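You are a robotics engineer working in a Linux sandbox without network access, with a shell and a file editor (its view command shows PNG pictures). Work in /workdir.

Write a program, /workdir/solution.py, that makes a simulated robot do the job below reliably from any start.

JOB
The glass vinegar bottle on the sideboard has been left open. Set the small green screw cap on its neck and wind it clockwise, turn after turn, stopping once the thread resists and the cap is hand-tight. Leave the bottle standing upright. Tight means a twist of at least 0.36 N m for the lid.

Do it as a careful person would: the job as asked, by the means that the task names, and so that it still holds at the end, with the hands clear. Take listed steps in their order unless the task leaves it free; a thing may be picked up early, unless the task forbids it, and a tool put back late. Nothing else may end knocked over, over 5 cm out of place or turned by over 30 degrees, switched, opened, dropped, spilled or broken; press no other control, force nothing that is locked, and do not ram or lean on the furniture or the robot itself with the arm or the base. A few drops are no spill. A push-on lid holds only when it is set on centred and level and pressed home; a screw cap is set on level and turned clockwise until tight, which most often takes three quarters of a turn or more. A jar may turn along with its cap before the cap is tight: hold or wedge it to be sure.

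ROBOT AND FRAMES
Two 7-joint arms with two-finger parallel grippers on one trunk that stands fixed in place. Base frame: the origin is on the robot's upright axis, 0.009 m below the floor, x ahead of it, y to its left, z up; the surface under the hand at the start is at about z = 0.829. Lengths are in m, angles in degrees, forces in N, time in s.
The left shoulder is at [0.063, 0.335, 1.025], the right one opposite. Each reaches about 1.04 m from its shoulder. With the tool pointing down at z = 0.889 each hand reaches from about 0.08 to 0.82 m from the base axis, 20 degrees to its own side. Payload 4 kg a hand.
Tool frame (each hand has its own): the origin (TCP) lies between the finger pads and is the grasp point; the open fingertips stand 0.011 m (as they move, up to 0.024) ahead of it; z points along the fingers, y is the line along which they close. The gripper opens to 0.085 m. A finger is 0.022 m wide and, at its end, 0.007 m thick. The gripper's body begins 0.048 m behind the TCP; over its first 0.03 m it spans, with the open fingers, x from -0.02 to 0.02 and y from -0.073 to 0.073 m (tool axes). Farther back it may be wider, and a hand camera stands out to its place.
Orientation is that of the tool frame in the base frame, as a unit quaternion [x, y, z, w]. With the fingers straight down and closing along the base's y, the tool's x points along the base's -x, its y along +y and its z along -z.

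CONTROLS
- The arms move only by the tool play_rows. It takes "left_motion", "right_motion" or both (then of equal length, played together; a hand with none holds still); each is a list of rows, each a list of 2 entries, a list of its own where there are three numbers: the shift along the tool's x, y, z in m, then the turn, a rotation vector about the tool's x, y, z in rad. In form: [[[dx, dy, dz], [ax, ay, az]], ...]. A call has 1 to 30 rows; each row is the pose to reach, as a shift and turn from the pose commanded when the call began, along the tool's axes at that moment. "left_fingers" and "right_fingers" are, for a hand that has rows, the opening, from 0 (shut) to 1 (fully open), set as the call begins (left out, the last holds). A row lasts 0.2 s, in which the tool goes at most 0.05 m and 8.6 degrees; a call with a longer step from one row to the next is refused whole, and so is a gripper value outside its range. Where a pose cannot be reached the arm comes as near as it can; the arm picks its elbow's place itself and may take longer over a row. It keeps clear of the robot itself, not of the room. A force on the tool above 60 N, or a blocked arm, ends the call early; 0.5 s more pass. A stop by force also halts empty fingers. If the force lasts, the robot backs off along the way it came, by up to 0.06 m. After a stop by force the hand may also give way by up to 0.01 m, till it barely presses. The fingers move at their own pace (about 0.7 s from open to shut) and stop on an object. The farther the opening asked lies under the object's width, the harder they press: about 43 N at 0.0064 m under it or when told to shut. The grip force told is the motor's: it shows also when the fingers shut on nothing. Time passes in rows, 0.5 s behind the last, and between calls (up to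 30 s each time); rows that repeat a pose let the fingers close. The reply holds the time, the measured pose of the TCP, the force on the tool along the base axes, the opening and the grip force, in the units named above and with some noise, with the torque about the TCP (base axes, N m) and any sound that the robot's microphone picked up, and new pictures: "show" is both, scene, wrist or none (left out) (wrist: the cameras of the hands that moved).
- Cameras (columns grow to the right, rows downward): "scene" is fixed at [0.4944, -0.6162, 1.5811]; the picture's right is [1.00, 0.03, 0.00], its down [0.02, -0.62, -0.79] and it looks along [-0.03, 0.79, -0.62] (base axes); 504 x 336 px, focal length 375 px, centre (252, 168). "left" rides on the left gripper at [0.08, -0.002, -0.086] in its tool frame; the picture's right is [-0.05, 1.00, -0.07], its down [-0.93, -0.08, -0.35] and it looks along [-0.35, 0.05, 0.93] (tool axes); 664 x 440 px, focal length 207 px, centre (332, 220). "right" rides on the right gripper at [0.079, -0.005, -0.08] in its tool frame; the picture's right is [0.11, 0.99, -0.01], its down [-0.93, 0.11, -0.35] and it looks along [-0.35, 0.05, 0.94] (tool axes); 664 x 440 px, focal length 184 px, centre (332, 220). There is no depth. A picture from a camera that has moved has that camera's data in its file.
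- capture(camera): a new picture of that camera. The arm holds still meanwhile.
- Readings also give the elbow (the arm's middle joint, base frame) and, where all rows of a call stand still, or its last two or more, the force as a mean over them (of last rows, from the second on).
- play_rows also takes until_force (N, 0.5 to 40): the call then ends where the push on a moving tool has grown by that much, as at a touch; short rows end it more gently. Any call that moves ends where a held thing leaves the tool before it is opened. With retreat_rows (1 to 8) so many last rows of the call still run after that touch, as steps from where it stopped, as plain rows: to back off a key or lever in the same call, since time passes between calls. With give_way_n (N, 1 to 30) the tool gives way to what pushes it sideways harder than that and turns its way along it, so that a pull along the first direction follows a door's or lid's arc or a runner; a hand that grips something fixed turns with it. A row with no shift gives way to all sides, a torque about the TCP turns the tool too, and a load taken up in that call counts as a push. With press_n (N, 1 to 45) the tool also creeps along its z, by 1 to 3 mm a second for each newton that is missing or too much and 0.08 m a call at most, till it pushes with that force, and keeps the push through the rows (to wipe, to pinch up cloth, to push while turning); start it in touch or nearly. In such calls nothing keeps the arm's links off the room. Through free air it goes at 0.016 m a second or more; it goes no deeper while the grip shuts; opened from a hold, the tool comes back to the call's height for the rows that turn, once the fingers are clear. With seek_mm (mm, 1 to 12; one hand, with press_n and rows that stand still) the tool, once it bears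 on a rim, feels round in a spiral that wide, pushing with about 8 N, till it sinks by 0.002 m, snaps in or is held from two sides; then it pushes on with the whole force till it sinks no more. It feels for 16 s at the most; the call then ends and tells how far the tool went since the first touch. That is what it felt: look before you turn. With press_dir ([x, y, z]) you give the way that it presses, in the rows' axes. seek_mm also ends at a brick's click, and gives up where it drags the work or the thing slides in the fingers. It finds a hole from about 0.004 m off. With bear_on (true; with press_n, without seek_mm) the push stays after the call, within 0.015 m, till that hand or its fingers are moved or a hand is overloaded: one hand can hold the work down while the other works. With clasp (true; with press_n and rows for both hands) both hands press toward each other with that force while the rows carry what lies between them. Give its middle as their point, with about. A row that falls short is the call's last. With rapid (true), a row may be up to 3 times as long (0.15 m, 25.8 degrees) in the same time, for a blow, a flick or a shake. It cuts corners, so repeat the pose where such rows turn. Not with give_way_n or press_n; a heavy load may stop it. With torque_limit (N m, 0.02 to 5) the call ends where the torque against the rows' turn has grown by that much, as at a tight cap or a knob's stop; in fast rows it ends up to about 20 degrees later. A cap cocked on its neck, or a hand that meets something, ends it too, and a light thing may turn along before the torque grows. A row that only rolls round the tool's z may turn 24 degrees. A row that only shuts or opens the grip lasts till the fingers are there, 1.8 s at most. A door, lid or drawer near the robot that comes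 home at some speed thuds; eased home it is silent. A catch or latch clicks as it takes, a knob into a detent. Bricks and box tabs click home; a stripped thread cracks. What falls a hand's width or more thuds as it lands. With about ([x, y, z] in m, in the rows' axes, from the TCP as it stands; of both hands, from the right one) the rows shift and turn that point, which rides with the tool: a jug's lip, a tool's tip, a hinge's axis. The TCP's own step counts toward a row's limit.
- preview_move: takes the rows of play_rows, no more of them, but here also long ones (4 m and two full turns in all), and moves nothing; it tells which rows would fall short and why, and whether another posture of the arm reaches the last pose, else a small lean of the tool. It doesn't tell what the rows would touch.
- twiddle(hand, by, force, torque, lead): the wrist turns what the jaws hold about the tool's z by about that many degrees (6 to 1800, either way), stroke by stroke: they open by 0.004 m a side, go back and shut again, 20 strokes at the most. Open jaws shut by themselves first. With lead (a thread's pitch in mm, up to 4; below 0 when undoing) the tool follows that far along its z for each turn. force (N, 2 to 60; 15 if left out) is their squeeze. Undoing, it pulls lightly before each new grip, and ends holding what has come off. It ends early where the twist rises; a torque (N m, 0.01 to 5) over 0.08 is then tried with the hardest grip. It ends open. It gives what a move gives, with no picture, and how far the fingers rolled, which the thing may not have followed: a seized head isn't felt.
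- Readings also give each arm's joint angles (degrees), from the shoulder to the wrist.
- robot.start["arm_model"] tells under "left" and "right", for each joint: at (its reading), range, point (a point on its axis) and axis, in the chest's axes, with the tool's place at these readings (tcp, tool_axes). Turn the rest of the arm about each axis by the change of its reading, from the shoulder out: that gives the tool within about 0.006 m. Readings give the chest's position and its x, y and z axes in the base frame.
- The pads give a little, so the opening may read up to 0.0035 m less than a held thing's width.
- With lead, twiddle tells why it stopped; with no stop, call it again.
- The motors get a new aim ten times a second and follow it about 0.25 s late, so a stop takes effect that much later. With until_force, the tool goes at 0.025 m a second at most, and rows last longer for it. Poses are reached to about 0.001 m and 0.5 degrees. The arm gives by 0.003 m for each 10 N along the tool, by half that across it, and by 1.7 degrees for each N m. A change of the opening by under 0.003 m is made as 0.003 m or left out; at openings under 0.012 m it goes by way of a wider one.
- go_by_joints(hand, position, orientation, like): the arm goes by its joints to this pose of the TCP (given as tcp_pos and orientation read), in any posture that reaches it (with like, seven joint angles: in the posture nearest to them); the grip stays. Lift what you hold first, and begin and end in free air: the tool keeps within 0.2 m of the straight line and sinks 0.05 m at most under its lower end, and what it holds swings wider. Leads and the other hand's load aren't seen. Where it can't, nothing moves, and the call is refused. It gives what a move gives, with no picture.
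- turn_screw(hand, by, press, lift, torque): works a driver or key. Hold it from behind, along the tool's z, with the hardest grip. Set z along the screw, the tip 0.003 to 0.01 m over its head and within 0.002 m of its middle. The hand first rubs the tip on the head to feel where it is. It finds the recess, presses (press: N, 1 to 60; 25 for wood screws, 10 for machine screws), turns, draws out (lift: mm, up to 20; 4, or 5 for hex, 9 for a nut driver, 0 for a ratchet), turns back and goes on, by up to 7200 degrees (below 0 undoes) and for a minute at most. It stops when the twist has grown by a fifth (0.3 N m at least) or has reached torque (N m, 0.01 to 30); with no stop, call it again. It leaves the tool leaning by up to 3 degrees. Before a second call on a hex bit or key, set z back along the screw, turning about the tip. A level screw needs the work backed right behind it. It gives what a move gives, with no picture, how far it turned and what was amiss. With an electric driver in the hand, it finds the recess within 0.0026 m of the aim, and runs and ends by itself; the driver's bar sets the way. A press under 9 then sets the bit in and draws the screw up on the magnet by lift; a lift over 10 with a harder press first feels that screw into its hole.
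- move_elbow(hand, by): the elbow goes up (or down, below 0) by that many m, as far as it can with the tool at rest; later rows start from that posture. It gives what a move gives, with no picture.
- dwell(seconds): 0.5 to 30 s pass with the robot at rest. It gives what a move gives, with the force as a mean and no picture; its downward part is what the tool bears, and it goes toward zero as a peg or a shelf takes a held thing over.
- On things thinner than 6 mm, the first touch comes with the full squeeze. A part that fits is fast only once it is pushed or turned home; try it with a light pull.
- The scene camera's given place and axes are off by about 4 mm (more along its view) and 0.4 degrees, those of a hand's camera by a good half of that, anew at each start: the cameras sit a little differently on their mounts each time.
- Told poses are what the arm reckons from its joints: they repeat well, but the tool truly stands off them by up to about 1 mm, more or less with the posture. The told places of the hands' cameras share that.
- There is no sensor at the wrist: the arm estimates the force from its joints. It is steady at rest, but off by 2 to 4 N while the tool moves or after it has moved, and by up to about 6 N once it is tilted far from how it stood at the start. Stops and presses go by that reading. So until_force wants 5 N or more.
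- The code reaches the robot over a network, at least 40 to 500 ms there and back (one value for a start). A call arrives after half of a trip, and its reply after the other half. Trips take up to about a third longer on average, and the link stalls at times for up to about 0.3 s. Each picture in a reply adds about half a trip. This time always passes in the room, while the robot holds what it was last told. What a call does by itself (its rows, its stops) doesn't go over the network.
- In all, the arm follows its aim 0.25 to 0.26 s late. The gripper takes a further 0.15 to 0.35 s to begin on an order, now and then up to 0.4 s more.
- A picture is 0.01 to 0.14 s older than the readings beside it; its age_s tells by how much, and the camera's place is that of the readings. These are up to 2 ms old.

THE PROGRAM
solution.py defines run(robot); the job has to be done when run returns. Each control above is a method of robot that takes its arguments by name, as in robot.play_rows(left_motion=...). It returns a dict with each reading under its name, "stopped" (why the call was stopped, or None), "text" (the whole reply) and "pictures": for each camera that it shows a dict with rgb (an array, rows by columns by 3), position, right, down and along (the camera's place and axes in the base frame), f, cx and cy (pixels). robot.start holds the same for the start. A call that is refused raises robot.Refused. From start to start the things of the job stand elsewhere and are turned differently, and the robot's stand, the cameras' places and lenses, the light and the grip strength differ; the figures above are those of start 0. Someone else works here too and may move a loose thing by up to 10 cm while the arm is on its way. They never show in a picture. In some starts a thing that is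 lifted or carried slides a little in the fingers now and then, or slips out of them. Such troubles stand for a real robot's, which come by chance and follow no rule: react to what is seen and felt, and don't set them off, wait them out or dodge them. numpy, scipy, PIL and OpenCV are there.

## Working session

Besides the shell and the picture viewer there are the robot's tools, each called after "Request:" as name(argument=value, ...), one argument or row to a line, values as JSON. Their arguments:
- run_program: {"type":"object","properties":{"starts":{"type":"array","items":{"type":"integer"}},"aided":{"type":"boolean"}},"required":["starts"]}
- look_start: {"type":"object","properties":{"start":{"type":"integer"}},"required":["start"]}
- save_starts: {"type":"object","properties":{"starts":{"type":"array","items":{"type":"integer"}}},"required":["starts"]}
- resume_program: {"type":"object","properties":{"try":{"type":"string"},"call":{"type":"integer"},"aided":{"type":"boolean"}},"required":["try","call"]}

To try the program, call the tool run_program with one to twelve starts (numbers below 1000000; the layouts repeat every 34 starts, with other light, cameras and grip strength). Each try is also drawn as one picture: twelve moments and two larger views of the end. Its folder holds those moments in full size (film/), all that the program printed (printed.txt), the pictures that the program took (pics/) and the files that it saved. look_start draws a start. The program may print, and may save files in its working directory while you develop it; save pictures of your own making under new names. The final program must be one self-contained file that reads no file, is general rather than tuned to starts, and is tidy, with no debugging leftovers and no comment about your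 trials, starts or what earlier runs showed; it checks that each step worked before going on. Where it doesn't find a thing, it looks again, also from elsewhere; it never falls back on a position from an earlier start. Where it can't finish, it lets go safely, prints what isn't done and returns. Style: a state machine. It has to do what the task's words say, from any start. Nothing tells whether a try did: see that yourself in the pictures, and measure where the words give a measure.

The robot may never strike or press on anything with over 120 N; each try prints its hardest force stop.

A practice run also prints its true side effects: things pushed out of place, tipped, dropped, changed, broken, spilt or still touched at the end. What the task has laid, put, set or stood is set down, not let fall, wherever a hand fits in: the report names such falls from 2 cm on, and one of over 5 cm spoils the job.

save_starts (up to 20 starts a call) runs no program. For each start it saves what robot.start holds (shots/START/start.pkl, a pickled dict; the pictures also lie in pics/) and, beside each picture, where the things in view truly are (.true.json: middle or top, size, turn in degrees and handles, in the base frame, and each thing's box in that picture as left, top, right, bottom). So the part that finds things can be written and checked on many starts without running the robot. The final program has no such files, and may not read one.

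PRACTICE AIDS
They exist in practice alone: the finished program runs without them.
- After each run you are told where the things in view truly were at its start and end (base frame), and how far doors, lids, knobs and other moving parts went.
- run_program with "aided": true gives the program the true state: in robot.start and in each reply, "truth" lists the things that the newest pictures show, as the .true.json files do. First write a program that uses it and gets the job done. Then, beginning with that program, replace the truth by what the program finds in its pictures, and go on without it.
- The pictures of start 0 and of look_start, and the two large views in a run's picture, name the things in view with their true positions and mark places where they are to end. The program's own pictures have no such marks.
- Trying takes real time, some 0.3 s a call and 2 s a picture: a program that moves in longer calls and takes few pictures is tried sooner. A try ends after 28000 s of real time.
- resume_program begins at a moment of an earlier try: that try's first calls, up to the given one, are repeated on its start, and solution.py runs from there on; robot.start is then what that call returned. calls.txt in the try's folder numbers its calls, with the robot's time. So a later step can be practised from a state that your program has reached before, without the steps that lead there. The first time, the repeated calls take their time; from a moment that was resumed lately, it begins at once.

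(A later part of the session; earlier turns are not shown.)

```bash
cd /workdir; sed -n 150,330p runs/045_start208/log.txt | cut -c1-200
```

```text
  #80 t205 L 0  [0.3895, 0.5205, 0.9296] hd -30.0 p 65.0 w 49.9 F [-1.4, -0.1, -1.2] elb 3 sp 93 [-49, 15, 1, 119, -36, 47, 105]
  #81 snap12_left_move_cap.pkl [0.404, 0.512, 0.833] tilt 90 yaw 60.0
  > find_cap n1 [0.403, 0.5123, 0.8261] score 0.59 err [-1.0, 0.3, -6.9]
  > follow_cap False axis [0.87, -0.5, 0.0] err [0.6, -0.0]
  #82 t207 L 4  [0.4055, 0.5113, 0.877] hd -30.0 p 65.0 w 49.9 F [0.1, 0.0, 0.4] elb 10 sp 74 [-48, 22, -2, 123, -42, 37, 111]
  #83 snap13_left_move_cap.pkl [0.404, 0.512, 0.833] tilt 90 yaw 60.0
  > find_cap n1 [0.4001, 0.5135, 0.8261] score 0.59 err [-3.9, 1.5, -6.9]
  > follow_cap False axis [0.87, -0.5, 0.0] err [0.1, -0.3]
  #84 t209 L 7  [0.4056, 0.5109, 0.8434] hd -30.0 p 64.9 w 49.9 F [0.9, 0.4, 0.3] elb 19 sp 63 [-51, 27, -5, 125, -47, 31, 118]
  #85 t211 L 1 {'left_fingers': 0.0} [0.406, 0.5107, 0.8433] hd -30.0 p 65.0 w 31.2 F [-0.6, 0.8, 0.9] elb 19 sp 63 [-51, 27, -5, 125, -47, 31, 118]
  #86 t213 L 4  [0.4058, 0.5105, 0.8834] hd -30.0 p 65.0 w 31.2 F [-0.4, 0.1, -0.9] elb 10 sp 76 [-48, 21, -2, 122, -41, 38, 110]
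  #87 t217 L 0  [0.4033, 0.5094, 0.9431] hd 7.5 p 65.0 w 31.2 F [0.4, 0.5, 0.0] elb 5 sp 44 [-36, 6, 2, 128, -29, 27, 54]
  #88 t226 L 0  [0.3985, 0.5073, 0.9432] hd 82.3 p 65.1 w 31.2 F [0.9, 1.1, -2.4] elb 4 sp 91 [-7, 12, 2, 120, 34, 45, -97]
  #89 t228 L 0  [0.3962, 0.5064, 0.8831] hd 119.8 p 65.0 w 31.2 F [1.0, 0.5, -1.0] elb 5 sp 106 [-9, 28, 0, 110, 29, 55, -130]
  #90 t231 L 9  [0.3961, 0.5074, 0.8456] hd 120.3 p 64.9 w 31.2 F [1.1, 0.5, 0.1] elb 1 sp 116 [-8, 32, 2, 112, 30, 49, -133]
  #91 t232 L 2  [0.3961, 0.5076, 0.8434] hd 120.3 p 65.0 w 31.2 F [0.8, 0.7, 0.0] elb 1 sp 117 [-8, 32, 2, 112, 30, 49, -133]
  #92 t233 L 2  [0.3962, 0.5076, 0.8434] hd 120.3 p 65.0 w 31.2 F [0.3, 0.4, 4.3] elb 1 sp 117 [-8, 32, 2, 112, 30, 49, -133]
  #93 t234 L 3  [0.3964, 0.5075, 0.8455] hd 120.3 p 65.0 w 31.2 F [1.0, 0.6, -1.3] elb 1 sp 116 [-8, 32, 2, 112, 30, 49, -133]
  > touch_down 0.8434 (3.9 under)
  #94 t235 L 1  [0.3961, 0.5074, 0.844] hd 120.3 p 65.0 w 31.2 F [1.1, 1.0, -1.3] elb 1 sp 117 [-8, 32, 2, 112, 30, 49, -133]
  #95 t236 L 1 {'left_fingers': 0.59} [0.3959, 0.5073, 0.843] hd 120.3 p 65.0 w 49.9 F [0.6, 1.0, -1.6] elb 0 sp 117 [-8, 32, 2, 112, 30, 49, -133]
  #96 t238 L 6  [0.3957, 0.5071, 0.8883] hd 120.3 p 65.0 w 49.9 F [1.6, 0.6, -2.1] elb 2 sp 104 [-8, 27, 2, 110, 28, 56, -129]
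  cpu 2.2
STATE plan #96
  cpu 0.0
  > plan State.MOVE_CAP room 18 pick L-25/55/0 hold R60/20/95 stroke 55..10
STATE move_cap #96
  > plan_cap_move room 0 L-60/30/0 -> L100/119/0 [0.399, 0.425, 0.817]
  #97 t241 L 1 {'left_fingers': 0.59} [0.3956, 0.5071, 0.8881] hd 120.3 p 65.0 w 49.9 F [1.5, 0.6, -2.1] elb 2 sp 104 [-8, 27, 2, 110, 28, 56, -129]
  #98 t243 L 0  [0.427, 0.455, 1.0083] hd 120.6 p 64.9 w 49.9 F [-0.5, 1.1, -1.7] elb 6 sp 58 [-2, 20, 0, 94, 22, 79, -126]
  #99 t245 L 0  [0.3958, 0.5072, 1.1275] hd 120.4 p 65.2 w 49.9 F [0.7, 0.4, -1.7] elb 2 sp 28 [-7, 13, 3, 82, 23, 94, -111]
   TRUTH moved bottle [0.497, 0.58, 0.934] -> [0.376, 0.656, 0.85] tilt 90
  #100 t257 L 0  [0.3395, 0.6047, 1.0153] hd -60.1 p 30.3 w 49.9 F [0.5, -1.5, -1.5] elb 2 sp 12 [-72, 40, 3, 85, 140, -103, -36]
  #101 t259 L 0  [0.3695, 0.5524, 0.9046] hd -59.9 p 30.0 w 49.9 F [0.5, -0.4, -0.7] elb 2 sp 46 [-68, 46, 2, 98, 136, -86, -26]
  #102 snap14_left_move_cap.pkl [0.4, 0.504, 0.833] tilt 90 yaw -150.0
  > find_cap n1 [0.4028, 0.4986, 0.8261] score 0.59 err [2.8, -5.4, -6.9]
  > follow_cap False axis [-0.5, 0.87, 0.0] err [0.5, -0.9]
  #103 t260 L 4  [0.3948, 0.5136, 0.8733] hd -60.1 p 30.2 w 49.9 F [0.2, -0.1, -0.9] elb 3 sp 60 [-64, 48, 1, 104, 133, -78, -24]
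  #104 snap15_left_move_cap.pkl [0.4, 0.504, 0.833] tilt 90 yaw -150.0
  > find_cap n1 [0.4022, 0.4995, 0.8261] score 0.59 err [2.2, -4.5, -6.9]
  > follow_cap False axis [-0.5, 0.87, 0.0] err [0.2, -0.7]
   TRUTH moved bottle [0.376, 0.656, 0.85] -> [0.39, 0.676, 0.85] tilt 90
  #105 t263 L 7  [0.3946, 0.5135, 0.84] hd -60.1 p 30.2 w 49.9 F [-0.4, -1.3, 0.5] elb 3 sp 66 [-64, 52, 1, 103, 132, -76, -20]
  #106 t265 L 1 {'left_fingers': 0.0} [0.3947, 0.5137, 0.8392] hd -60.1 p 30.2 w 31.2 F [-0.2, -1.0, 0.1] elb 3 sp 66 [-64, 52, 1, 103, 132, -75, -20]
  #107 t266 L 4  [0.3945, 0.5136, 0.8794] hd -60.1 p 30.2 w 31.2 F [0.1, -0.3, -2.1] elb 5 sp 59 [-64, 47, 0, 104, 133, -78, -24]
  #108 t269 L 0  [0.3642, 0.5664, 1.0033] hd -59.9 p 30.1 w 30.7 F [-0.1, -1.9, -2.6] elb 3 sp 23 [-68, 37, 3, 92, 137, -97, -36]
  #109 t279 L 0  [0.397, 0.4315, 0.8817] hd 100.0 p 61.3 w 30.7 F [0.1, -0.7, -0.5] elb 8 sp 100 [-39, 28, -1, 112, 151, -58, 138]
  #110 t282 L 9  [0.3979, 0.4302, 0.8442] hd 100.2 p 60.7 w 30.7 F [0.1, -1.1, 0.9] elb 12 sp 111 [-40, 33, -2, 114, 148, -52, 142]
  #111 t283 L 2  [0.398, 0.4306, 0.8432] hd 100.0 p 60.7 w 30.7 F [-0.5, -0.3, 3.4] elb 12 sp 111 [-40, 33, -2, 114, 148, -52, 142]
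  #112 t284 L 2  [0.398, 0.4306, 0.8432] hd 100.0 p 60.6 w 30.7 F [-1.5, -0.7, 8.5] elb 11 sp 110 [-40, 33, -2, 114, 148, -52, 142]
  #113 t285 L 3  [0.3975, 0.4304, 0.8452] hd 100.2 p 60.7 w 30.7 F [-0.4, -0.8, -0.7] elb 12 sp 110 [-40, 33, -2, 114, 148, -52, 142]
  > touch_down 0.8432 (2.8 under)
  #114 t286 L 1  [0.3978, 0.4306, 0.8432] hd 100.2 p 60.7 w 30.7 F [-0.2, -0.4, -0.2] elb 12 sp 111 [-40, 33, -2, 114, 148, -52, 142]
  #115 t287 L 1 {'left_fingers': 0.59} [0.3977, 0.4306, 0.8432] hd 100.2 p 60.7 w 49.9 F [-0.4, -0.4, -0.4] elb 12 sp 111 [-40, 33, -2, 114, 148, -52, 142]
  #116 t289 L 6  [0.3974, 0.4302, 0.8889] hd 100.0 p 60.7 w 49.9 F [-0.1, 0.0, -2.6] elb 8 sp 97 [-40, 28, -1, 112, 150, -59, 138]
  cpu 3.1
STATE plan #116
  cpu 0.0
  > plan State.PICK_CAP room 18 pick L-45/55/0 hold R60/20/95 stroke 55..10
STATE pick_cap #116
  #117 t290 L 1 {'left_fingers': 0.59} [0.3973, 0.4302, 0.8886] hd 100.2 p 60.7 w 49.9 F [-0.1, -0.1, -2.5] elb 9 sp 98 [-40, 28, -1, 112, 150, -59, 138]
  #118 t301 L 0  [0.3762, 0.4467, 0.9245] hd -45.2 p 54.9 w 49.9 F [0.7, 1.0, -1.3] elb 6 sp 55 [-52, 16, 0, 126, 134, -53, -49]
  #119 snap16_left_pick_cap.pkl [0.398, 0.429, 0.826] tilt 0 yaw -2.0
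  > find_cap n1 [0.3974, 0.4292, 0.8261] score 0.59 err [-0.6, 0.2, 0.1]
  > follow_cap False axis [0.0, 0.0, 1.0] err [0.4, 0.2]
  #120 t302 L 4  [0.3974, 0.4304, 0.8771] hd -44.8 p 54.9 w 49.9 F [1.0, 0.9, 0.8] elb 13 sp 38 [-50, 24, -3, 129, 125, -43, -42]
  #121 snap17_left_pick_cap.pkl [0.398, 0.429, 0.826] tilt 0 yaw -2.0
  > find_cap n1 [0.3962, 0.4278, 0.8261] score 0.48 err [-1.8, -1.2, 0.1]
  > follow_cap False axis [0.0, 0.0, 1.0] err [-0.5, -0.1]
  #122 t305 L 7  [0.3968, 0.4299, 0.8433] hd -44.8 p 54.9 w 49.9 F [1.5, 0.4, 1.4] elb 19 sp 27 [-51, 29, -5, 131, 119, -38, -33]
  #123 t307 L 1 {'left_fingers': 0.0} [0.3968, 0.43, 0.8435] hd -44.8 p 54.9 w 31.2 F [1.5, 0.4, 1.6] elb 19 sp 28 [-51, 29, -5, 131, 119, -38, -33]
  #124 t308 L 4  [0.3968, 0.4306, 0.8835] hd -44.8 p 54.8 w 31.2 F [0.9, 0.2, -2.0] elb 10 sp 39 [-49, 22, -2, 129, 126, -44, -43]
  cpu 0.4
STATE hold_bottle #124
  #125 t315 L 0  [0.4346, 0.4887, 1.1002] hd 4.9 p 55.1 w 31.2 F [0.5, 1.1, -1.1] elb 4 sp 94 [-37, -8, -1, 114, 155, -46, -135]
   REFUSED go_by_joints was refused: it found no way there; nothing moved
  #127 t331 L 30 {'until_force': 15} [0.5503, 0.6493, 1.3556] hd 44.0 p 10.5 w 31.2 F [3.1, 2.7, -1.9] elb 4 sp 141 [-25, -3, -3, 99, 76, 22, -82]
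  #128 t341 L 18 {'until_force': 15} [0.4718, 0.5446, 1.1962] hd 55.1 p 55.1 w 31.2 F [1.1, 2.8, -0.5] elb 6 sp 84 [-19, 1, -6, 88, 25, 66, -48]
  #129 t342 R 1 {'right_fingers': 1.0} [0.4501, -0.3398, 1.2497] hd -7.9 p 45.2 w 85.1 F [-0.7, -1.6, -0.7] elb 4 sp 25 [6, -19, 0, 100, 12, 55, -17]
  #130 t345 R 0  [0.452, -0.1258, 1.2504] hd 9.2 p 39.1 w 85.1 F [-1.5, -0.5, 0.7] elb 1 sp 71 [42, -13, -2, 101, 32, 51, -48]
  #131 t351 R 0  [0.4285, 0.4627, 1.0698] hd 60.0 p 20.3 w 85.1 F [-2.8, 1.3, 0.2] elb 4 sp 122 [68, 46, 1, 70, -49, -9, 45]
  #132 t352 R 0  [0.4587, 0.5145, 1.014] hd 59.8 p 20.0 w 85.1 F [-3.4, 1.8, 0.7] elb 2 sp 76 [68, 58, 2, 56, -57, -7, 54]
  #133 snap18_right_hold_bottle.pkl [0.473, 0.546, 1.179] tilt 0 yaw 98.0
  > locate open_bottle_score n1 [0.4515, 0.6939, 0.8171] score 0.14 err [61.5, 17.9, 13.1]
  cpu 1.7
PRINT HOLD_BOTTLE: the open bottle is not to be seen where it stood
STATE clear_hands #133
  #135 t357 L 9  [0.4714, 0.546, 1.2311] hd 55.1 p 55.1 w 31.2 F [-0.4, 1.4, -2.4] elb 6 sp 73 [-19, 1, -6, 82, 24, 72, -45]
  cpu 0.0
STATE put_cap_back #135
  #136 t363 R 0  [0.4519, -0.1267, 1.2514] hd 9.0 p 39.1 w 85.1 F [-1.3, -0.2, -0.2] elb 2 sp 70 [42, -13, -1, 101, 32, 51, -48]
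  #137 t366 R 0  [0.4498, -0.3399, 1.25] hd -8.0 p 44.7 w 85.1 F [-0.6, -1.4, 1.3] elb 3 sp 23 [6, -19, 0, 101, 12, 55, -17]
  #138 t372 L 0  [0.4346, 0.4908, 1.118] hd 5.2 p 55.0 w 31.2 F [0.9, 2.2, 0.7] elb 5 sp 95 [-36, -8, 1, 111, -23, 49, 42]
  #139 t377 L 0  [0.3983, 0.4361, 0.8838] hd -44.9 p 54.9 w 31.2 F [-0.7, 0.3, 1.2] elb 8 sp 43 [-48, 23, -1, 129, -54, 45, 137]
  #140 t380 L 9  [0.397, 0.4354, 0.8452] hd -45.1 p 55.3 w 31.2 F [-0.2, 0.7, -0.7] elb 14 sp 33 [-50, 29, -3, 130, -60, 39, 146]
  #141 t381 L 2  [0.3972, 0.4354, 0.8438] hd -45.0 p 55.2 w 31.2 F [0.5, 0.0, 1.8] elb 14 sp 32 [-50, 29, -3, 131, -60, 39, 146]
  #142 t382 L 2  [0.3971, 0.4354, 0.8438] hd -45.0 p 55.1 w 31.2 F [0.1, 0.1, 5.6] elb 15 sp 32 [-50, 29, -3, 131, -60, 39, 147]
  #143 t383 L 3  [0.397, 0.4355, 0.8457] hd -45.0 p 55.3 w 31.2 F [0.3, -0.5, -1.0] elb 14 sp 33 [-50, 29, -3, 130, -60, 39, 146]
  > touch_down 0.8438 (3.7 under)
  #144 t384 L 1  [0.3969, 0.4354, 0.8438] hd -45.0 p 55.2 w 31.2 F [0.7, -0.7, 0.6] elb 14 sp 32 [-50, 29, -3, 131, -60, 39, 146]
  #145 t386 L 1 {'left_fingers': 0.59} [0.3968, 0.4354, 0.8438] hd -45.0 p 55.3 w 50.4 F [0.7, -0.9, 0.1] elb 14 sp 32 [-50, 29, -3, 131, -60, 39, 146]
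  #146 t388 L 6  [0.3962, 0.4347, 0.8891] hd -45.0 p 55.3 w 50.4 F [1.1, 0.9, -2.4] elb 7 sp 45 [-48, 22, -1, 128, -53, 45, 136]
  cpu 1.1
STATE survey #146
STATE rest #146
  #147 t392 L 0  [0.4234, 0.3869, 1.13] hd -18.7 p 50.0 w 50.4 F [1.2, 1.0, -1.4] elb 7 sp 58 [-33, -14, 1, 116, -37, 56, 68]
  #148 t397 L 0  [0.4495, 0.3401, 1.2502] hd 8.1 p 45.2 w 50.4 F [0.7, 2.8, -2.0] elb 2 sp 24 [5, -19, -1, 100, 12, 55, -17]
  cpu 0.4
  #149 snap19_scene_rest.pkl [0.398, 0.436, 0.826] tilt 0 yaw -2.0
  #150 t399 R 1 {'right_fingers': 1.0} [0.4501, -0.3397, 1.2499] hd -8.1 p 44.8 w 85.1 F [-0.3, -0.4, 1.0] elb 2 sp 24 [6, -19, 0, 101, 12, 55, -17]
  #151 t401 R 0  [0.4498, -0.1, 1.2501] hd 24.7 p 51.9 w 85.1 F [-1.5, 0.3, 0.7] elb 2 sp 92 [32, -6, -3, 87, 6, 62, -10]
  #152 snap20_right_rest.pkl [0.398, 0.436, 0.826] tilt 0 yaw -2.0
  #153 t403 R 0  [0.4495, -0.3401, 1.2506] hd -7.7 p 44.8 w 85.1 F [-0.4, 0.9, -0.3] elb 4 sp 23 [6, -19, 0, 101, 12, 55, -17]
  #154 snap21_right_rest.pkl [0.398, 0.436, 0.826] tilt 0 yaw -2.0
  > camera_error [0.2, 0.2, 0.1] 0.86
  #155 t405 L 1 {'left_fingers': 1.0} [0.4495, 0.3403, 1.2501] hd 8.1 p 45.2 w 85.1 F [0.1, 2.6, -1.1] elb 2 sp 24 [5, -19, -1, 100, 12, 55, -17]
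  #156 t408 L 0  [0.4497, 0.0995, 1.2495] hd -25.1 p 52.2 w 85.1 F [0.2, 1.7, -0.6] elb 4 sp 92 [33, -6, -2, 87, 6, 62, -10]
  #157 snap22_left_rest.pkl [0.398, 0.436, 0.826] tilt 0 yaw -2.0
  #158 t410 L 0  [0.4496, 0.3405, 1.2499] hd 7.9 p 44.8 w 85.1 F [1.4, 1.3, -0.3] elb 3 sp 23 [6, -19, 0, 101, 12, 55, -17]
  #159 snap23_left_rest.pkl [0.398, 0.436, 0.826] tilt 0 yaw -2.0
  > camera_error [0.1, -0.3, -0.1] 0.86
  > locate water_bottle_score n5 [0.5375, 0.9632, 0.8171] score 0.40 err ?
  > locate spray_bottle_score n5 [0.4676, 1.0777, 0.8171] score 0.44 err ?
  > locate bowl_score n5 [0.43, 0.8426, 0.8171] score 0.55 err [-0.0, 6.6, 0.1]
  > locate open_bottle_score n5 [0.4625, 0.8358, 0.8171] score 0.21 err [72.5, 159.8, 13.1]
  #160 t416 R 0  [0.3596, -0.0293, 1.2531] hd 21.0 p 45.0 w 85.1 F [-0.7, -0.9, 0.7] elb 3 sp 85 [65, -10, -1, 94, 33, 65, -51]
  #161 t418 R 0  [0.27, 0.2822, 1.1368] hd 50.0 p 45.0 w 85.1 F [-2.8, 1.1, 1.6] elb 7 sp 131 [80, 20, -1, 82, 33, 43, -49]
  #162 snap24_right_rest.pkl [0.398, 0.436, 0.826] tilt 0 yaw -2.0
  #163 t422 R 0  [0.3601, -0.0288, 1.2539] hd 21.0 p 45.1 w 85.1 F [-1.7, 0.1, 1.1] elb 4 sp 85 [66, -10, 0, 93, 33, 65, -51]
  #164 t425 R 0  [0.4498, -0.3393, 1.2498] hd -8.0 p 45.2 w 85.1 F [-0.6, -0.9, 0.4] elb 3 sp 25 [6, -19, 0, 100, 12, 55, -17]
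  #165 t430 L 0  [0.3778, 0.5592, 1.137] hd 9.8 p 45.1 w 85.1 F [1.3, 1.6, -1.0] elb 7 sp 68 [-61, -12, 1, 117, -44, 53, 72]
  #166 snap25_left_rest.pkl [0.398, 0.436, 0.826] tilt 0 yaw -2.0
  #167 t436 L 0  [0.441, 0.8383, 1.1372] hd 54.7 p 45.2 w 85.1 F [0.8, 1.3, -1.7] elb 5 sp 153 [-52, 15, 1, 88, 2, 32, -4]
  #168 snap26_left_rest.pkl [0.398, 0.436, 0.826] tilt 0 yaw -2.0
  #169 t440 L 0  [0.3997, 0.5561, 1.1369] hd 15.1 p 45.1 w 85.1 F [0.9, 4.4, 0.1] elb 5 sp 62 [-53, -13, 0, 117, -39, 44, 59]
  #170 snap27_left_rest.pkl [0.398, 0.436, 0.826] tilt 0 yaw -2.0
  #171 t445 L 0  [0.4498, 0.3394, 1.2503] hd 7.9 p 45.2 w 85.1 F [0.6, 2.6, -1.1] elb 3 sp 25 [6, -19, 0, 100, 12, 55, -17]
  #172 t449 R 0  [0.445, 0.1445, 1.1382] hd 50.1 p 44.7 w 85.1 F [-2.5, 1.9, 1.3] elb 7 sp 156 [50, 12, -2, 93, 2, 30, -3]
  #173 snap28_right_rest.pkl [0.398, 0.436, 0.826] tilt 0 yaw -2.0
  > locate water_bottle_score n10 [0.5393, 0.9672, 0.8171] score 0.73 err [-1.7, -0.8, 0.1]
  > locate spray_bottle_score n10 [0.4682, 1.0796, 0.8171] score 0.79 err [-5.8, -45.4, 0.1]
  > locate bowl_score n10 [0.4307, 0.8409, 0.8171] score 0.78 err [0.7, 4.9, 0.1]
  > locate open_bottle_score n10 [0.4547, 0.9846, 0.8171] score 0.14 err [64.7, 308.6, 13.1]
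  cpu 5.2
PRINT SURVEY: the upright vinegar bottle is not in sight
STATE clear_hands #173
  cpu 0.0
STATE survey #174
STATE rest #174
  #175 t456 R 0  [0.4503, -0.3394, 1.2495] hd -8.1 p 45.1 w 85.1 F [-0.3, -0.5, -1.0] elb 1 sp 25 [6, -19, -1, 100, 12, 55, -17]
  cpu 0.0
  #176 snap29_scene_rest.pkl [0.398, 0.436, 0.826] tilt 0 yaw -2.0
  #177 t458 R 1 {'right_fingers': 1.0} [0.4503, -0.3394, 1.2496] hd -8.0 p 45.0 w 85.1 F [-0.4, -0.6, -1.1] elb 1 sp 24 [6, -19, -1, 100, 12, 55, -17]
  #178 t462 R 0  [0.4502, -0.2697, 1.2503] hd -29.9 p 52.0 w 85.1 F [-0.7, -0.5, -0.3] elb 2 sp 52 [30, -5, -4, 86, 34, 82, -63]
  #179 snap30_right_rest.pkl [0.398, 0.436, 0.826] tilt 0 yaw -2.0
  #180 t465 R 0  [0.4498, -0.3403, 1.2501] hd -8.0 p 45.0 w 85.1 F [-0.4, 0.1, -0.4] elb 3 sp 24 [6, -19, 0, 100, 12, 55, -17]
  #181 snap31_right_rest.pkl [0.398, 0.436, 0.826] tilt 0 yaw -2.0
  > camera_error [-0.1, -0.3, -0.6] 0.84
  #182 t467 L 1 {'left_fingers': 1.0} [0.4499, 0.3398, 1.2499] hd 8.0 p 45.4 w 85.1 F [0.5, 3.0, -2.0] elb 4 sp 25 [6, -19, 0, 100, 12, 55, -17]
  #183 t470 L 0  [0.4499, 0.2699, 1.2502] hd 29.9 p 51.9 w 85.1 F [0.5, 2.9, -1.7] elb 2 sp 52 [30, -5, -4, 86, 34, 82, -64]
  #184 snap32_left_rest.pkl [0.398, 0.436, 0.826] tilt 0 yaw -2.0
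  #185 t474 L 0  [0.4496, 0.3399, 1.2499] hd 8.2 p 45.2 w 85.1 F [0.4, 1.3, -0.7] elb 2 sp 25 [6, -19, 0, 100, 12, 55, -17]
  #186 snap33_left_rest.pkl [0.398, 0.436, 0.826] tilt 0 yaw -2.0
  > camera_error [-0.2, -0.0, 0.3] 0.85
  > locate water_bottle_score n5 [0.5379, 0.9682, 0.8171] score 0.57 err [-3.1, 0.2, 0.1]
  > locate spray_bottle_score n5 [0.4672, 1.0778, 0.8171] score 0.57 err [-6.8, -47.2, 0.1]
  > locate bowl_score n5 [0.4275, 0.8382, 0.8171] score 0.54 err [-2.5, 2.2, 0.1]
  > locate open_bottle_score n5 [0.463, 0.8299, 0.8171] score 0.26 err [73.0, 153.9, 13.1]
  > find_cap n5 [0.3952, 0.4363, 0.8261] score 0.70 err [-2.8, 0.3, 0.1]
  > find_cap n5 [0.4112, 0.4045, 0.9511] score 0.37 err [13.2, -31.5, 125.1]
  #187 t479 R 0  [0.358, -0.0286, 1.2533] hd 21.0 p 45.2 w 85.1 F [-0.9, 0.9, 1.1] elb 3 sp 84 [65, -10, -1, 94, 33, 65, -51]
  #188 t481 R 0  [0.2669, 0.2832, 1.1369] hd 49.8 p 45.0 w 85.1 F [-3.1, 2.0, 0.9] elb 7 sp 130 [81, 20, -1, 82, 34, 43, -50]
  #189 snap34_right_rest.pkl [0.398, 0.436, 0.826] tilt 0 yaw -2.0
  #190 t484 R 0  [0.3579, -0.0293, 1.2536] hd 21.0 p 45.2 w 85.1 F [-1.7, 0.5, 0.8] elb 3 sp 85 [65, -10, -1, 94, 33, 65, -51]
  #191 t488 R 0  [0.4498, -0.3406, 1.2501] hd -8.2 p 45.0 w 85.1 F [-0.2, -0.6, 0.7] elb 3 sp 24 [6, -19, 0, 100, 12, 55, -17]
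  #192 t491 L 0  [0.3857, 0.7384, 1.1371] hd 49.9 p 44.9 w 85.1 F [1.3, 2.2, -0.3] elb 5 sp 153 [-47, 0, 6, 106, -5, 29, 7] like [-53, 0, 0, 106, -4, 29, 5]
  #193 snap35_left_rest.pkl [0.398, 0.436, 0.826] tilt 0 yaw -2.0
  > locate water_bottle_score n7 [0.5381, 0.9675, 0.8171] score 0.67 err [-2.9, -0.5, 0.1]
  > locate spray_bottle_score n7 [0.4671, 1.0794, 0.8171] score 0.71 err [-6.9, -45.6, 0.1]
  > locate bowl_score n7 [0.4301, 0.8398, 0.8171] score 0.69 err [0.1, 3.8, 0.1]
  > locate open_bottle_score n7 [0.4612, 1.033, 0.8171] score 0.18 err [71.2, 357.0, 13.1]
```

```bash
cd /workdir; cat src/p0_head.py src/p1_arm.py src/p4_body.py
```

```text
"""Screw the green cap onto the vinegar bottle.

One hand holds the bottle while the other sets the cap on and winds it tight. Where the two
hands cannot both work at the bottle, it is first moved along the sideboard and put back
afterwards. Places are in the robot's base frame, lengths in m, angles in degrees.
"""
from collections import namedtuple
from copy import copy
from enum import Enum, auto
from itertools import product

import cv2
import numpy as np
from scipy.optimize import least_squares
from scipy.sparse.csgraph import dijkstra
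from scipy.spatial.transform import Rotation

HANDS = ("left", "right")
OTHER = {"left": "right", "right": "left"}
UP = np.array([0.0, 0.0, 1.0])
ANY_WAY, SIDEWAYS = np.eye(3), np.eye(3)[:2]

# The shapes of the things.
CAP_RADIUS, CAP_HEIGHT = 0.0158, 0.018
CAP_PROFILE = ((-0.009, 0.0158), (0.005, 0.0158), (0.009, 0.0135))
BOTTLE_RADIUS, BOTTLE_HEIGHT = 0.033, 0.233
BOTTLE_PROFILE = ((0.0, 0.13, 0.145, 0.155, 0.17, 0.188, 0.2, 0.233),
                  (0.033, 0.033, 0.031, 0.028, 0.0215, 0.0145, 0.013, 0.013))
COLLAR_RADIUS, COLLAR_HEIGHT = 0.0145, 0.215
CAPPED_HEIGHT = 0.229
TOP_SIZE = (1.29, 0.418)
TOP_HEIGHTS = (0.78, 0.87)
BOX_SIZE, BOX_HEIGHT = (0.329, 0.229), 0.125
BOWL_RADIUS, BOWL_HEIGHT = 0.075, 0.068


class Setback(Exception):
    """A step did not work; the message says what was seen or felt."""


# ---------------------------------------------------------------- geometry

def level(heading):
    """The level unit vector (or vectors) of a heading."""
    angle = np.radians(heading)
    return np.stack([np.cos(angle), np.sin(angle), np.zeros_like(angle)], -1)


def heading_of(vector):
    return np.degrees(np.arctan2(vector[..., 1], vector[..., 0]))


def wrapped(angle, period=360.0):
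    return (angle + period / 2) % period - period / 2


def length(vector):
    return np.linalg.norm(vector, axis=-1)


def unit(vector):
    return vector / (length(vector)[..., None] + 1e-12)


def attitude(heading, pitch):
    """Tool axes (as columns): fingers along the heading and pitched down, camera on top."""
    ahead, angle = level(heading), np.radians(pitch)[..., None]
    z = ahead * np.cos(angle) - UP * np.sin(angle)
    x = ahead * np.sin(angle) + UP * np.cos(angle)
    return np.stack([x, np.cross(z, x), z], -1)


def tool_heading(axes):
    return float(wrapped(heading_of(axes[:, 1]) + 90.0))


def turn_between(first, second):
    """The rotation vector from the first axes to the second, told in the first."""
    return Rotation.from_matrix(first.T @ second).as_rotvec()


def shifted(pose, offset):
    return pose[0] + offset, pose[1]


def backed(pose, distance):
    return shifted(pose, -distance * pose[1][..., 2])


def partway(first, last, part):
    turn = Rotation.from_rotvec(part * turn_between(first[1], last[1]))
    return first[0] + part * (last[0] - first[0]), first[1] @ turn.as_matrix()


def straight(first, last, step=0.036, angle=7.0):
    """Poses along the straight way between two poses, at most a step and an angle apart."""
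    turn = turn_between(first[1], last[1])
    count = int(max(length(last[0] - first[0]) / step, np.degrees(length(turn)) / angle)) + 1
    return [partway(first, last, part) for part in np.arange(1, count + 1) / count]


def lattice(centre, reach, step):
    """The points of a grid round a centre; reach is its half size along x, y and z."""
    spans = [np.arange(-round(r / step), round(r / step) + 1) * step for r in reach]
    return centre + np.stack(np.meshgrid(*spans, indexing="ij"), -1).reshape(-1, 3)


def cap_middle(foot, axis=UP):
    """The middle of a cap that rests at this foot; its axis points to its closed end."""
    return foot + (CAP_HEIGHT / 2 * abs(axis[2]) + CAP_RADIUS * length(axis[:2])) * UP


class Slab(namedtuple("Slab", "centre heading size")):
    """A level rectangle."""

    @property
    def axes(self):
        return np.stack([level(self.heading), level(self.heading + 90), UP])

    def local(self, points):
        return (points - self.centre) @ self.axes.T

    def outside(self, points):
        """How far points lie outside it as seen from above; below zero within."""
        beyond = np.abs(self.local(points)[..., :2]) - np.array(self.size) / 2
        return length(np.maximum(beyond, 0)) + np.minimum(beyond.max(-1), 0)

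    def spots(self, margin, step):
        grid = lattice(np.zeros(3), (self.size[0] / 2 - margin, self.size[1] / 2 - margin, 0), step)
        return self.centre + grid @ self.axes

    def corners(self, depth):
        """The corners of the block that reaches this far down from it."""
        grid = np.array(list(np.ndindex(2, 2, 2))) - (0.5, 0.5, 1.0)
        return self.centre + grid * (*self.size, depth) @ self.axes


# ---------------------------------------------------------------- the arms' shape and joints

FULL_OPENING, PAD_WIDTH, PAD_THICKNESS = 0.085, 0.022, 0.0065
UPPER_ARM, FOREARM, WRIST_TO_TCP = 0.421, 0.314, 0.31


def finger_tip(opening):
    """How far the finger tips stand ahead of the TCP."""
    return np.interp(opening, (0.0, 0.03, 0.055, FULL_OPENING), (0.024, 0.0225, 0.0195, 0.011))


def pad_depth(opening, pitch):
    """How far the lowest corners of the pads lie below the TCP."""
    return finger_tip(opening) * np.sin(np.radians(pitch)) + PAD_WIDTH / 2 * np.abs(np.cos(np.radians(pitch)))


def hand_balls(opening):
    """Balls (x, y, z, radius in the tool frame) that cover a hand with its camera and wrist."""
    half, tip = opening / 2, finger_tip(opening)
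    finger = [(0, half + 0.005, tip - 0.009, 0.010), (0, half + 0.007, tip - 0.026, 0.011),
              (0, half + 0.018, tip - 0.050, 0.018), (0, 0.042 + 0.3 * half, -0.068, 0.021)]
    mirrored = [(x, -y, z, radius) for x, y, z, radius in finger]
    body = [(0, 0, -0.072, 0.028), (-0.036, 0, -0.097, 0.024), (0, 0, -0.115, 0.041), (0, 0, -0.155, 0.041),
            (0, 0, -0.195, 0.041), (0, 0, -0.235, 0.042), (0, 0, -0.275, 0.05), (0, 0, -0.31, 0.058),
            (0.085, 0, -0.097, 0.022), (0.055, 0.026, -0.147, 0.025), (0.055, -0.026, -0.147, 0.025)]
    return np.array(finger + mirrored + body)


def arm_balls(tcp, axes, elbow, opening):
    """Centres and radii of balls that cover hand and forearm; poses may come as arrays."""
    hand = hand_balls(opening)
    centres = tcp[..., None, :] + hand[:, :3] @ np.swapaxes(axes, -1, -2)
    wrist = (tcp - WRIST_TO_TCP * axes[..., 2])[..., None, :]
    forearm = wrist + np.linspace(0.2, 1, 5)[:, None] * (elbow[..., None, :] - wrist)
    return np.concatenate([centres, forearm], -2), np.r_[hand[:, 3], 0.05, 0.05, 0.055, 0.06, 0.075]


class Chain:
    """The kinematics of one arm."""

    def __init__(self, model, chest):
        self.at, self.limits = np.array(model["at"]), np.array(model["range"])
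        self.points, self.axes = np.array(model["point"]) + chest, unit(np.array(model["axis"]))
        self.tcp = np.array(model["tcp"]) + chest
        self.tool = Rotation.from_matrix(np.array(model["tool_axes"]).T).as_matrix()
        self.shoulder = np.r_[self.points[0, :2], self.points[1, 2]]

    def forward(self, joints):
        """TCP, tool axes, joint points and joint axes at these joint angles."""
        turn, shift, points, axes = np.eye(3), np.zeros(3), [], []
        turns = Rotation.from_rotvec(self.axes * np.radians(joints - self.at)[:, None]).as_matrix()
        for point, axis, own in zip(self.points, self.axes, turns):
            points.append(turn @ point + shift)
            axes.append(turn @ axis)
            shift, turn = shift + turn @ (point - own @ point), turn @ own
        return turn @ self.tcp + shift, turn @ self.tool, np.array(points), np.array(axes)

    def raised_elbow(self, tcp, axes):
        """Where the elbow is when it points up, and the reach (m) that the pose leaves to spare."""
        span = tcp - WRIST_TO_TCP * axes[..., 2] - self.shoulder
        distance, along = length(span)[..., None], unit(span)
        foot = (distance ** 2 + UPPER_ARM ** 2 - FOREARM ** 2) / (2 * distance)
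        rise = np.sqrt(np.maximum(UPPER_ARM ** 2 - foot ** 2, 0))
        elbow = foot * along + rise * unit(UP - along * along[..., 2:])
        bend = np.degrees(np.arccos(np.clip(np.sum(unit(span - elbow) * axes[..., 2], -1), -1, 1)))
        spare = np.minimum(UPPER_ARM + FOREARM - 0.008 - distance[..., 0], length(span[..., :2]) - 0.15)
        spare = np.minimum(spare, np.minimum(distance[..., 0] - 0.29, (108 - bend) * 0.002))
        return self.shoulder + elbow, spare

    def joints_for(self, tcp, axes, like=np.zeros(7)):
        """The joint angles for a pose, with the elbow up and the wrist wound most like in a given posture."""
        azimuth = heading_of(tcp - WRIST_TO_TCP * axes[:, 2] - self.shoulder)
        free, found = [0, 1, 3, 4, 5, 6], []
        for twist, bend in ((0, 35), (0, -35), (80, 35), (80, -35)):
            joints = np.array([azimuth * self.axes[0, 2], 25, 0, 80, twist, bend, -twist], float)
            for _ in range(60):
                at, tool, points, spins = self.forward(joints)
                miss = np.r_[tcp - at, 0.3 * tool @ turn_between(tool, axes)]
                if length(miss) < 2e-4:
                    break
                slope = np.vstack([np.cross(spins, at - points).T, 0.3 * spins.T])[:, free]
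                step = np.degrees(np.linalg.solve(slope.T @ slope + 1e-4 * np.eye(6), slope.T @ miss))
                joints[free] += step * min(1.0, 20 / np.abs(step).max())
                joints = np.clip(wrapped(joints), *self.limits.T)
            found.append((max(length(miss), 1e-3) * 1e5 + np.abs(joints - like)[[4, 6]].sum(), joints))
        return min(found, key=lambda entry: entry[0])[1]

    def joints_before(self, poses, like):
        """Joint angles for the first pose, if possible like the given ones, that let the wrist go on to the rest."""
        way = [poses[0]] + [pose for first, last in zip(poses, poses[1:]) for pose in straight(first, last, 0.05, 15.0)]
        postures = np.array([self.joints_for(*pose) for pose in way])
        rolls = np.unwrap(postures[:, [4, 6]] - postures[0, [4, 6]], period=180, axis=0)
        flipped = wrapped(postures[0] * (1, 1, 1, 1, 1, -1, 1) + (0, 0, 0, 0, 180, 0, 180))

        def cost(joints):
            return np.abs(joints - like)[4:] @ (1, 3, 1) + 25 * max(np.abs(joints[[4, 6]] + rolls).max() - 145, 0)
        return min(postures[0], flipped, key=cost)


# ---------------------------------------------------------------- moving

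ROWS_PER_CALL = 30
PADS_SEEN = 0.5


class Body:
    """The robot's arms and cameras, with the newest readings and the poses last commanded (aims)."""

    def __init__(self, robot):
        self.robot, self.readings = robot, dict(robot.start)
        chest = np.array(robot.start["chest position"])
        self.chains = {hand: Chain(robot.start["arm_model"][hand], chest) for hand in HANDS}
        self.aims = {hand: self.pose(hand) for hand in HANDS}
        self.camera_errors = {hand: np.zeros(3) for hand in HANDS}

    def call(self, control, **arguments):
        try:
            reply = getattr(self.robot, control)(**arguments)
        except self.robot.Refused as refusal:
            raise Setback(f"{control} was refused: {refusal}") from refusal
        self.readings.update(reply)
        return reply

    def reading(self, hand, name):
        return np.array(self.readings[f"{hand}_{name}"], float)

    def pose(self, hand):
        return self.reading(hand, "tcp_pos"), Rotation.from_quat(self.reading(hand, "orientation")).as_matrix()

    def balls(self, hand):
        return arm_balls(*self.pose(hand), self.reading(hand, "elbow"), self.reading(hand, "width"))

    def view(self, camera, picture):
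        arms = [self.balls(hand) for hand in HANDS]
        if camera not in HANDS:
            return View(picture, arms)
        pose = self.pose(camera)
        return View({**picture, "position": picture["position"] - pose[1] @ self.camera_errors[camera]}, arms, pose)

    def look(self, camera):
        return self.view(camera, self.call("capture", camera=camera)["pictures"][camera])

    def calibrate(self, hand, views):
        """Learn from views with the fingers fully open where a hand's camera sits, and correct them."""
        error, match = camera_error(views)
        if match > PADS_SEEN:
            self.camera_errors[hand] += error
            for view in views:
                view.origin -= view.hand_pose[1] @ error

    def play(self, hand, poses, **options):
        """Command poses, one a row; tell why the robot stopped early, if it did."""
        for first in range(0, len(poses), ROWS_PER_CALL):
            (tcp, axes), batch = self.aims[hand], poses[first:first + ROWS_PER_CALL]
            rows = [[((to - tcp) @ axes).tolist(), turn_between(axes, turned).tolist()] for to, turned in batch]
            stopped = self.call("play_rows", **{f"{hand}_motion": rows}, **options)["stopped"]
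            self.aims[hand] = self.pose(hand) if stopped else batch[-1]
            if stopped:
                return stopped
        return None

    def feel(self, hand, poses, **options):
        """Command poses that the springy arm may be held back from; tell the height it came to."""
        stopped = self.play(hand, poses, **options)
        if stopped:
            raise Setback(f"the {hand} arm {stopped}")
        return self.pose(hand)[0][2]

    def follow(self, hand, poses, tolerance):
        """Go through poses in free air, and correct the last until it is met within the tolerance."""
        goal = poses[-1]
        for _ in range(3):
            self.feel(hand, poses + [goal])
            tcp, axes = self.pose(hand)
            miss = max(length(goal[0] - tcp), 0.08 * length(turn_between(axes, goal[1])))
            if miss < tolerance:
                return
            self.aims[hand], poses = (tcp, axes), straight((tcp, axes), goal)
            if miss > 0.015:
                break
        if miss > tolerance + 0.002:
            raise Setback(f"the {hand} arm fell short by {1000 * miss:.0f} mm")

    def glide(self, hand, goal, step=0.02, tolerance=0.004):
        self.follow(hand, straight(self.aims[hand], goal, step), tolerance)

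    def touch_down(self, hand, pose):
        """Go to a pose and on downward until the hand is held up; ease off and tell the height of the touch."""
        for depth in np.arange(0.002, 0.027, 0.002):
            goal = shifted(pose, -depth * UP)
            height = self.feel(hand, straight(self.aims[hand], goal, 0.005) + [goal])
            if height > goal[0][2] + 0.0016:
                self.play(hand, [shifted(pose, (height + 0.002 - pose[0][2]) * UP)] * 3)
                return height
        raise Setback(f"the {hand} hand feels nothing under it")

    def set_fingers(self, hand, opening):
        """Open or shut the fingers, and tell the width at which they came to rest."""
        self.play(hand, [self.aims[hand]], **{f"{hand}_fingers": opening / FULL_OPENING})
        for _ in range(4):
            width = float(self.reading(hand, "width"))
            if abs(width - opening) < 0.003 or self.reading(hand, "finger_force") > 15 and opening < width:
                break
            self.call("dwell", seconds=0.5)
        return float(self.reading(hand, "width"))

    def swing(self, hand, joints, seems_free=False):
        """Go to a posture joint by joint. A way that the robot declines but that seems free is felt along slowly."""
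        chain, start = self.chains[hand], self.reading(hand, "joint angles")
        tcp, axes = chain.forward(joints)[:2]
        try:
            stopped = self.call("go_by_joints", hand=hand, position=tcp.tolist(), like=joints.tolist(),
                                orientation=Rotation.from_matrix(axes).as_quat().tolist())["stopped"]
        except Setback:
            if not seems_free:
                raise
            poses = [self.aims[hand]]
            for between in np.linspace(start, joints, int(length(joints - start) / 6) + 2)[1:]:
                poses += straight(poses[-1], chain.forward(between)[:2], 0.02)
            stopped = self.play(hand, poses[1:], until_force=15)
        self.aims[hand] = self.pose(hand)
        if stopped or length(self.aims[hand][0] - tcp) > 0.01:
            raise Setback(f"the {hand} arm {stopped or 'fell short'}")

    def travel(self, hand, goal, room, posts, work_poses=()):
        """Go to a pose by a short way that keeps clear of the room, these posts and the other arm.

        The wrist ends up wound in the way that suits the work poses that are to follow.
        """
        if len(straight(self.pose(hand), goal, 0.005)) == 1:
            return
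        now = self.reading(hand, "joint angles")
        router = Router(room, posts, hand, self.reading(hand, "width"), self.balls(OTHER[hand]))
        for joints in router.way(now, self.chains[hand].joints_before([goal, *work_poses], now)):
            self.swing(hand, joints, seems_free=True)
```

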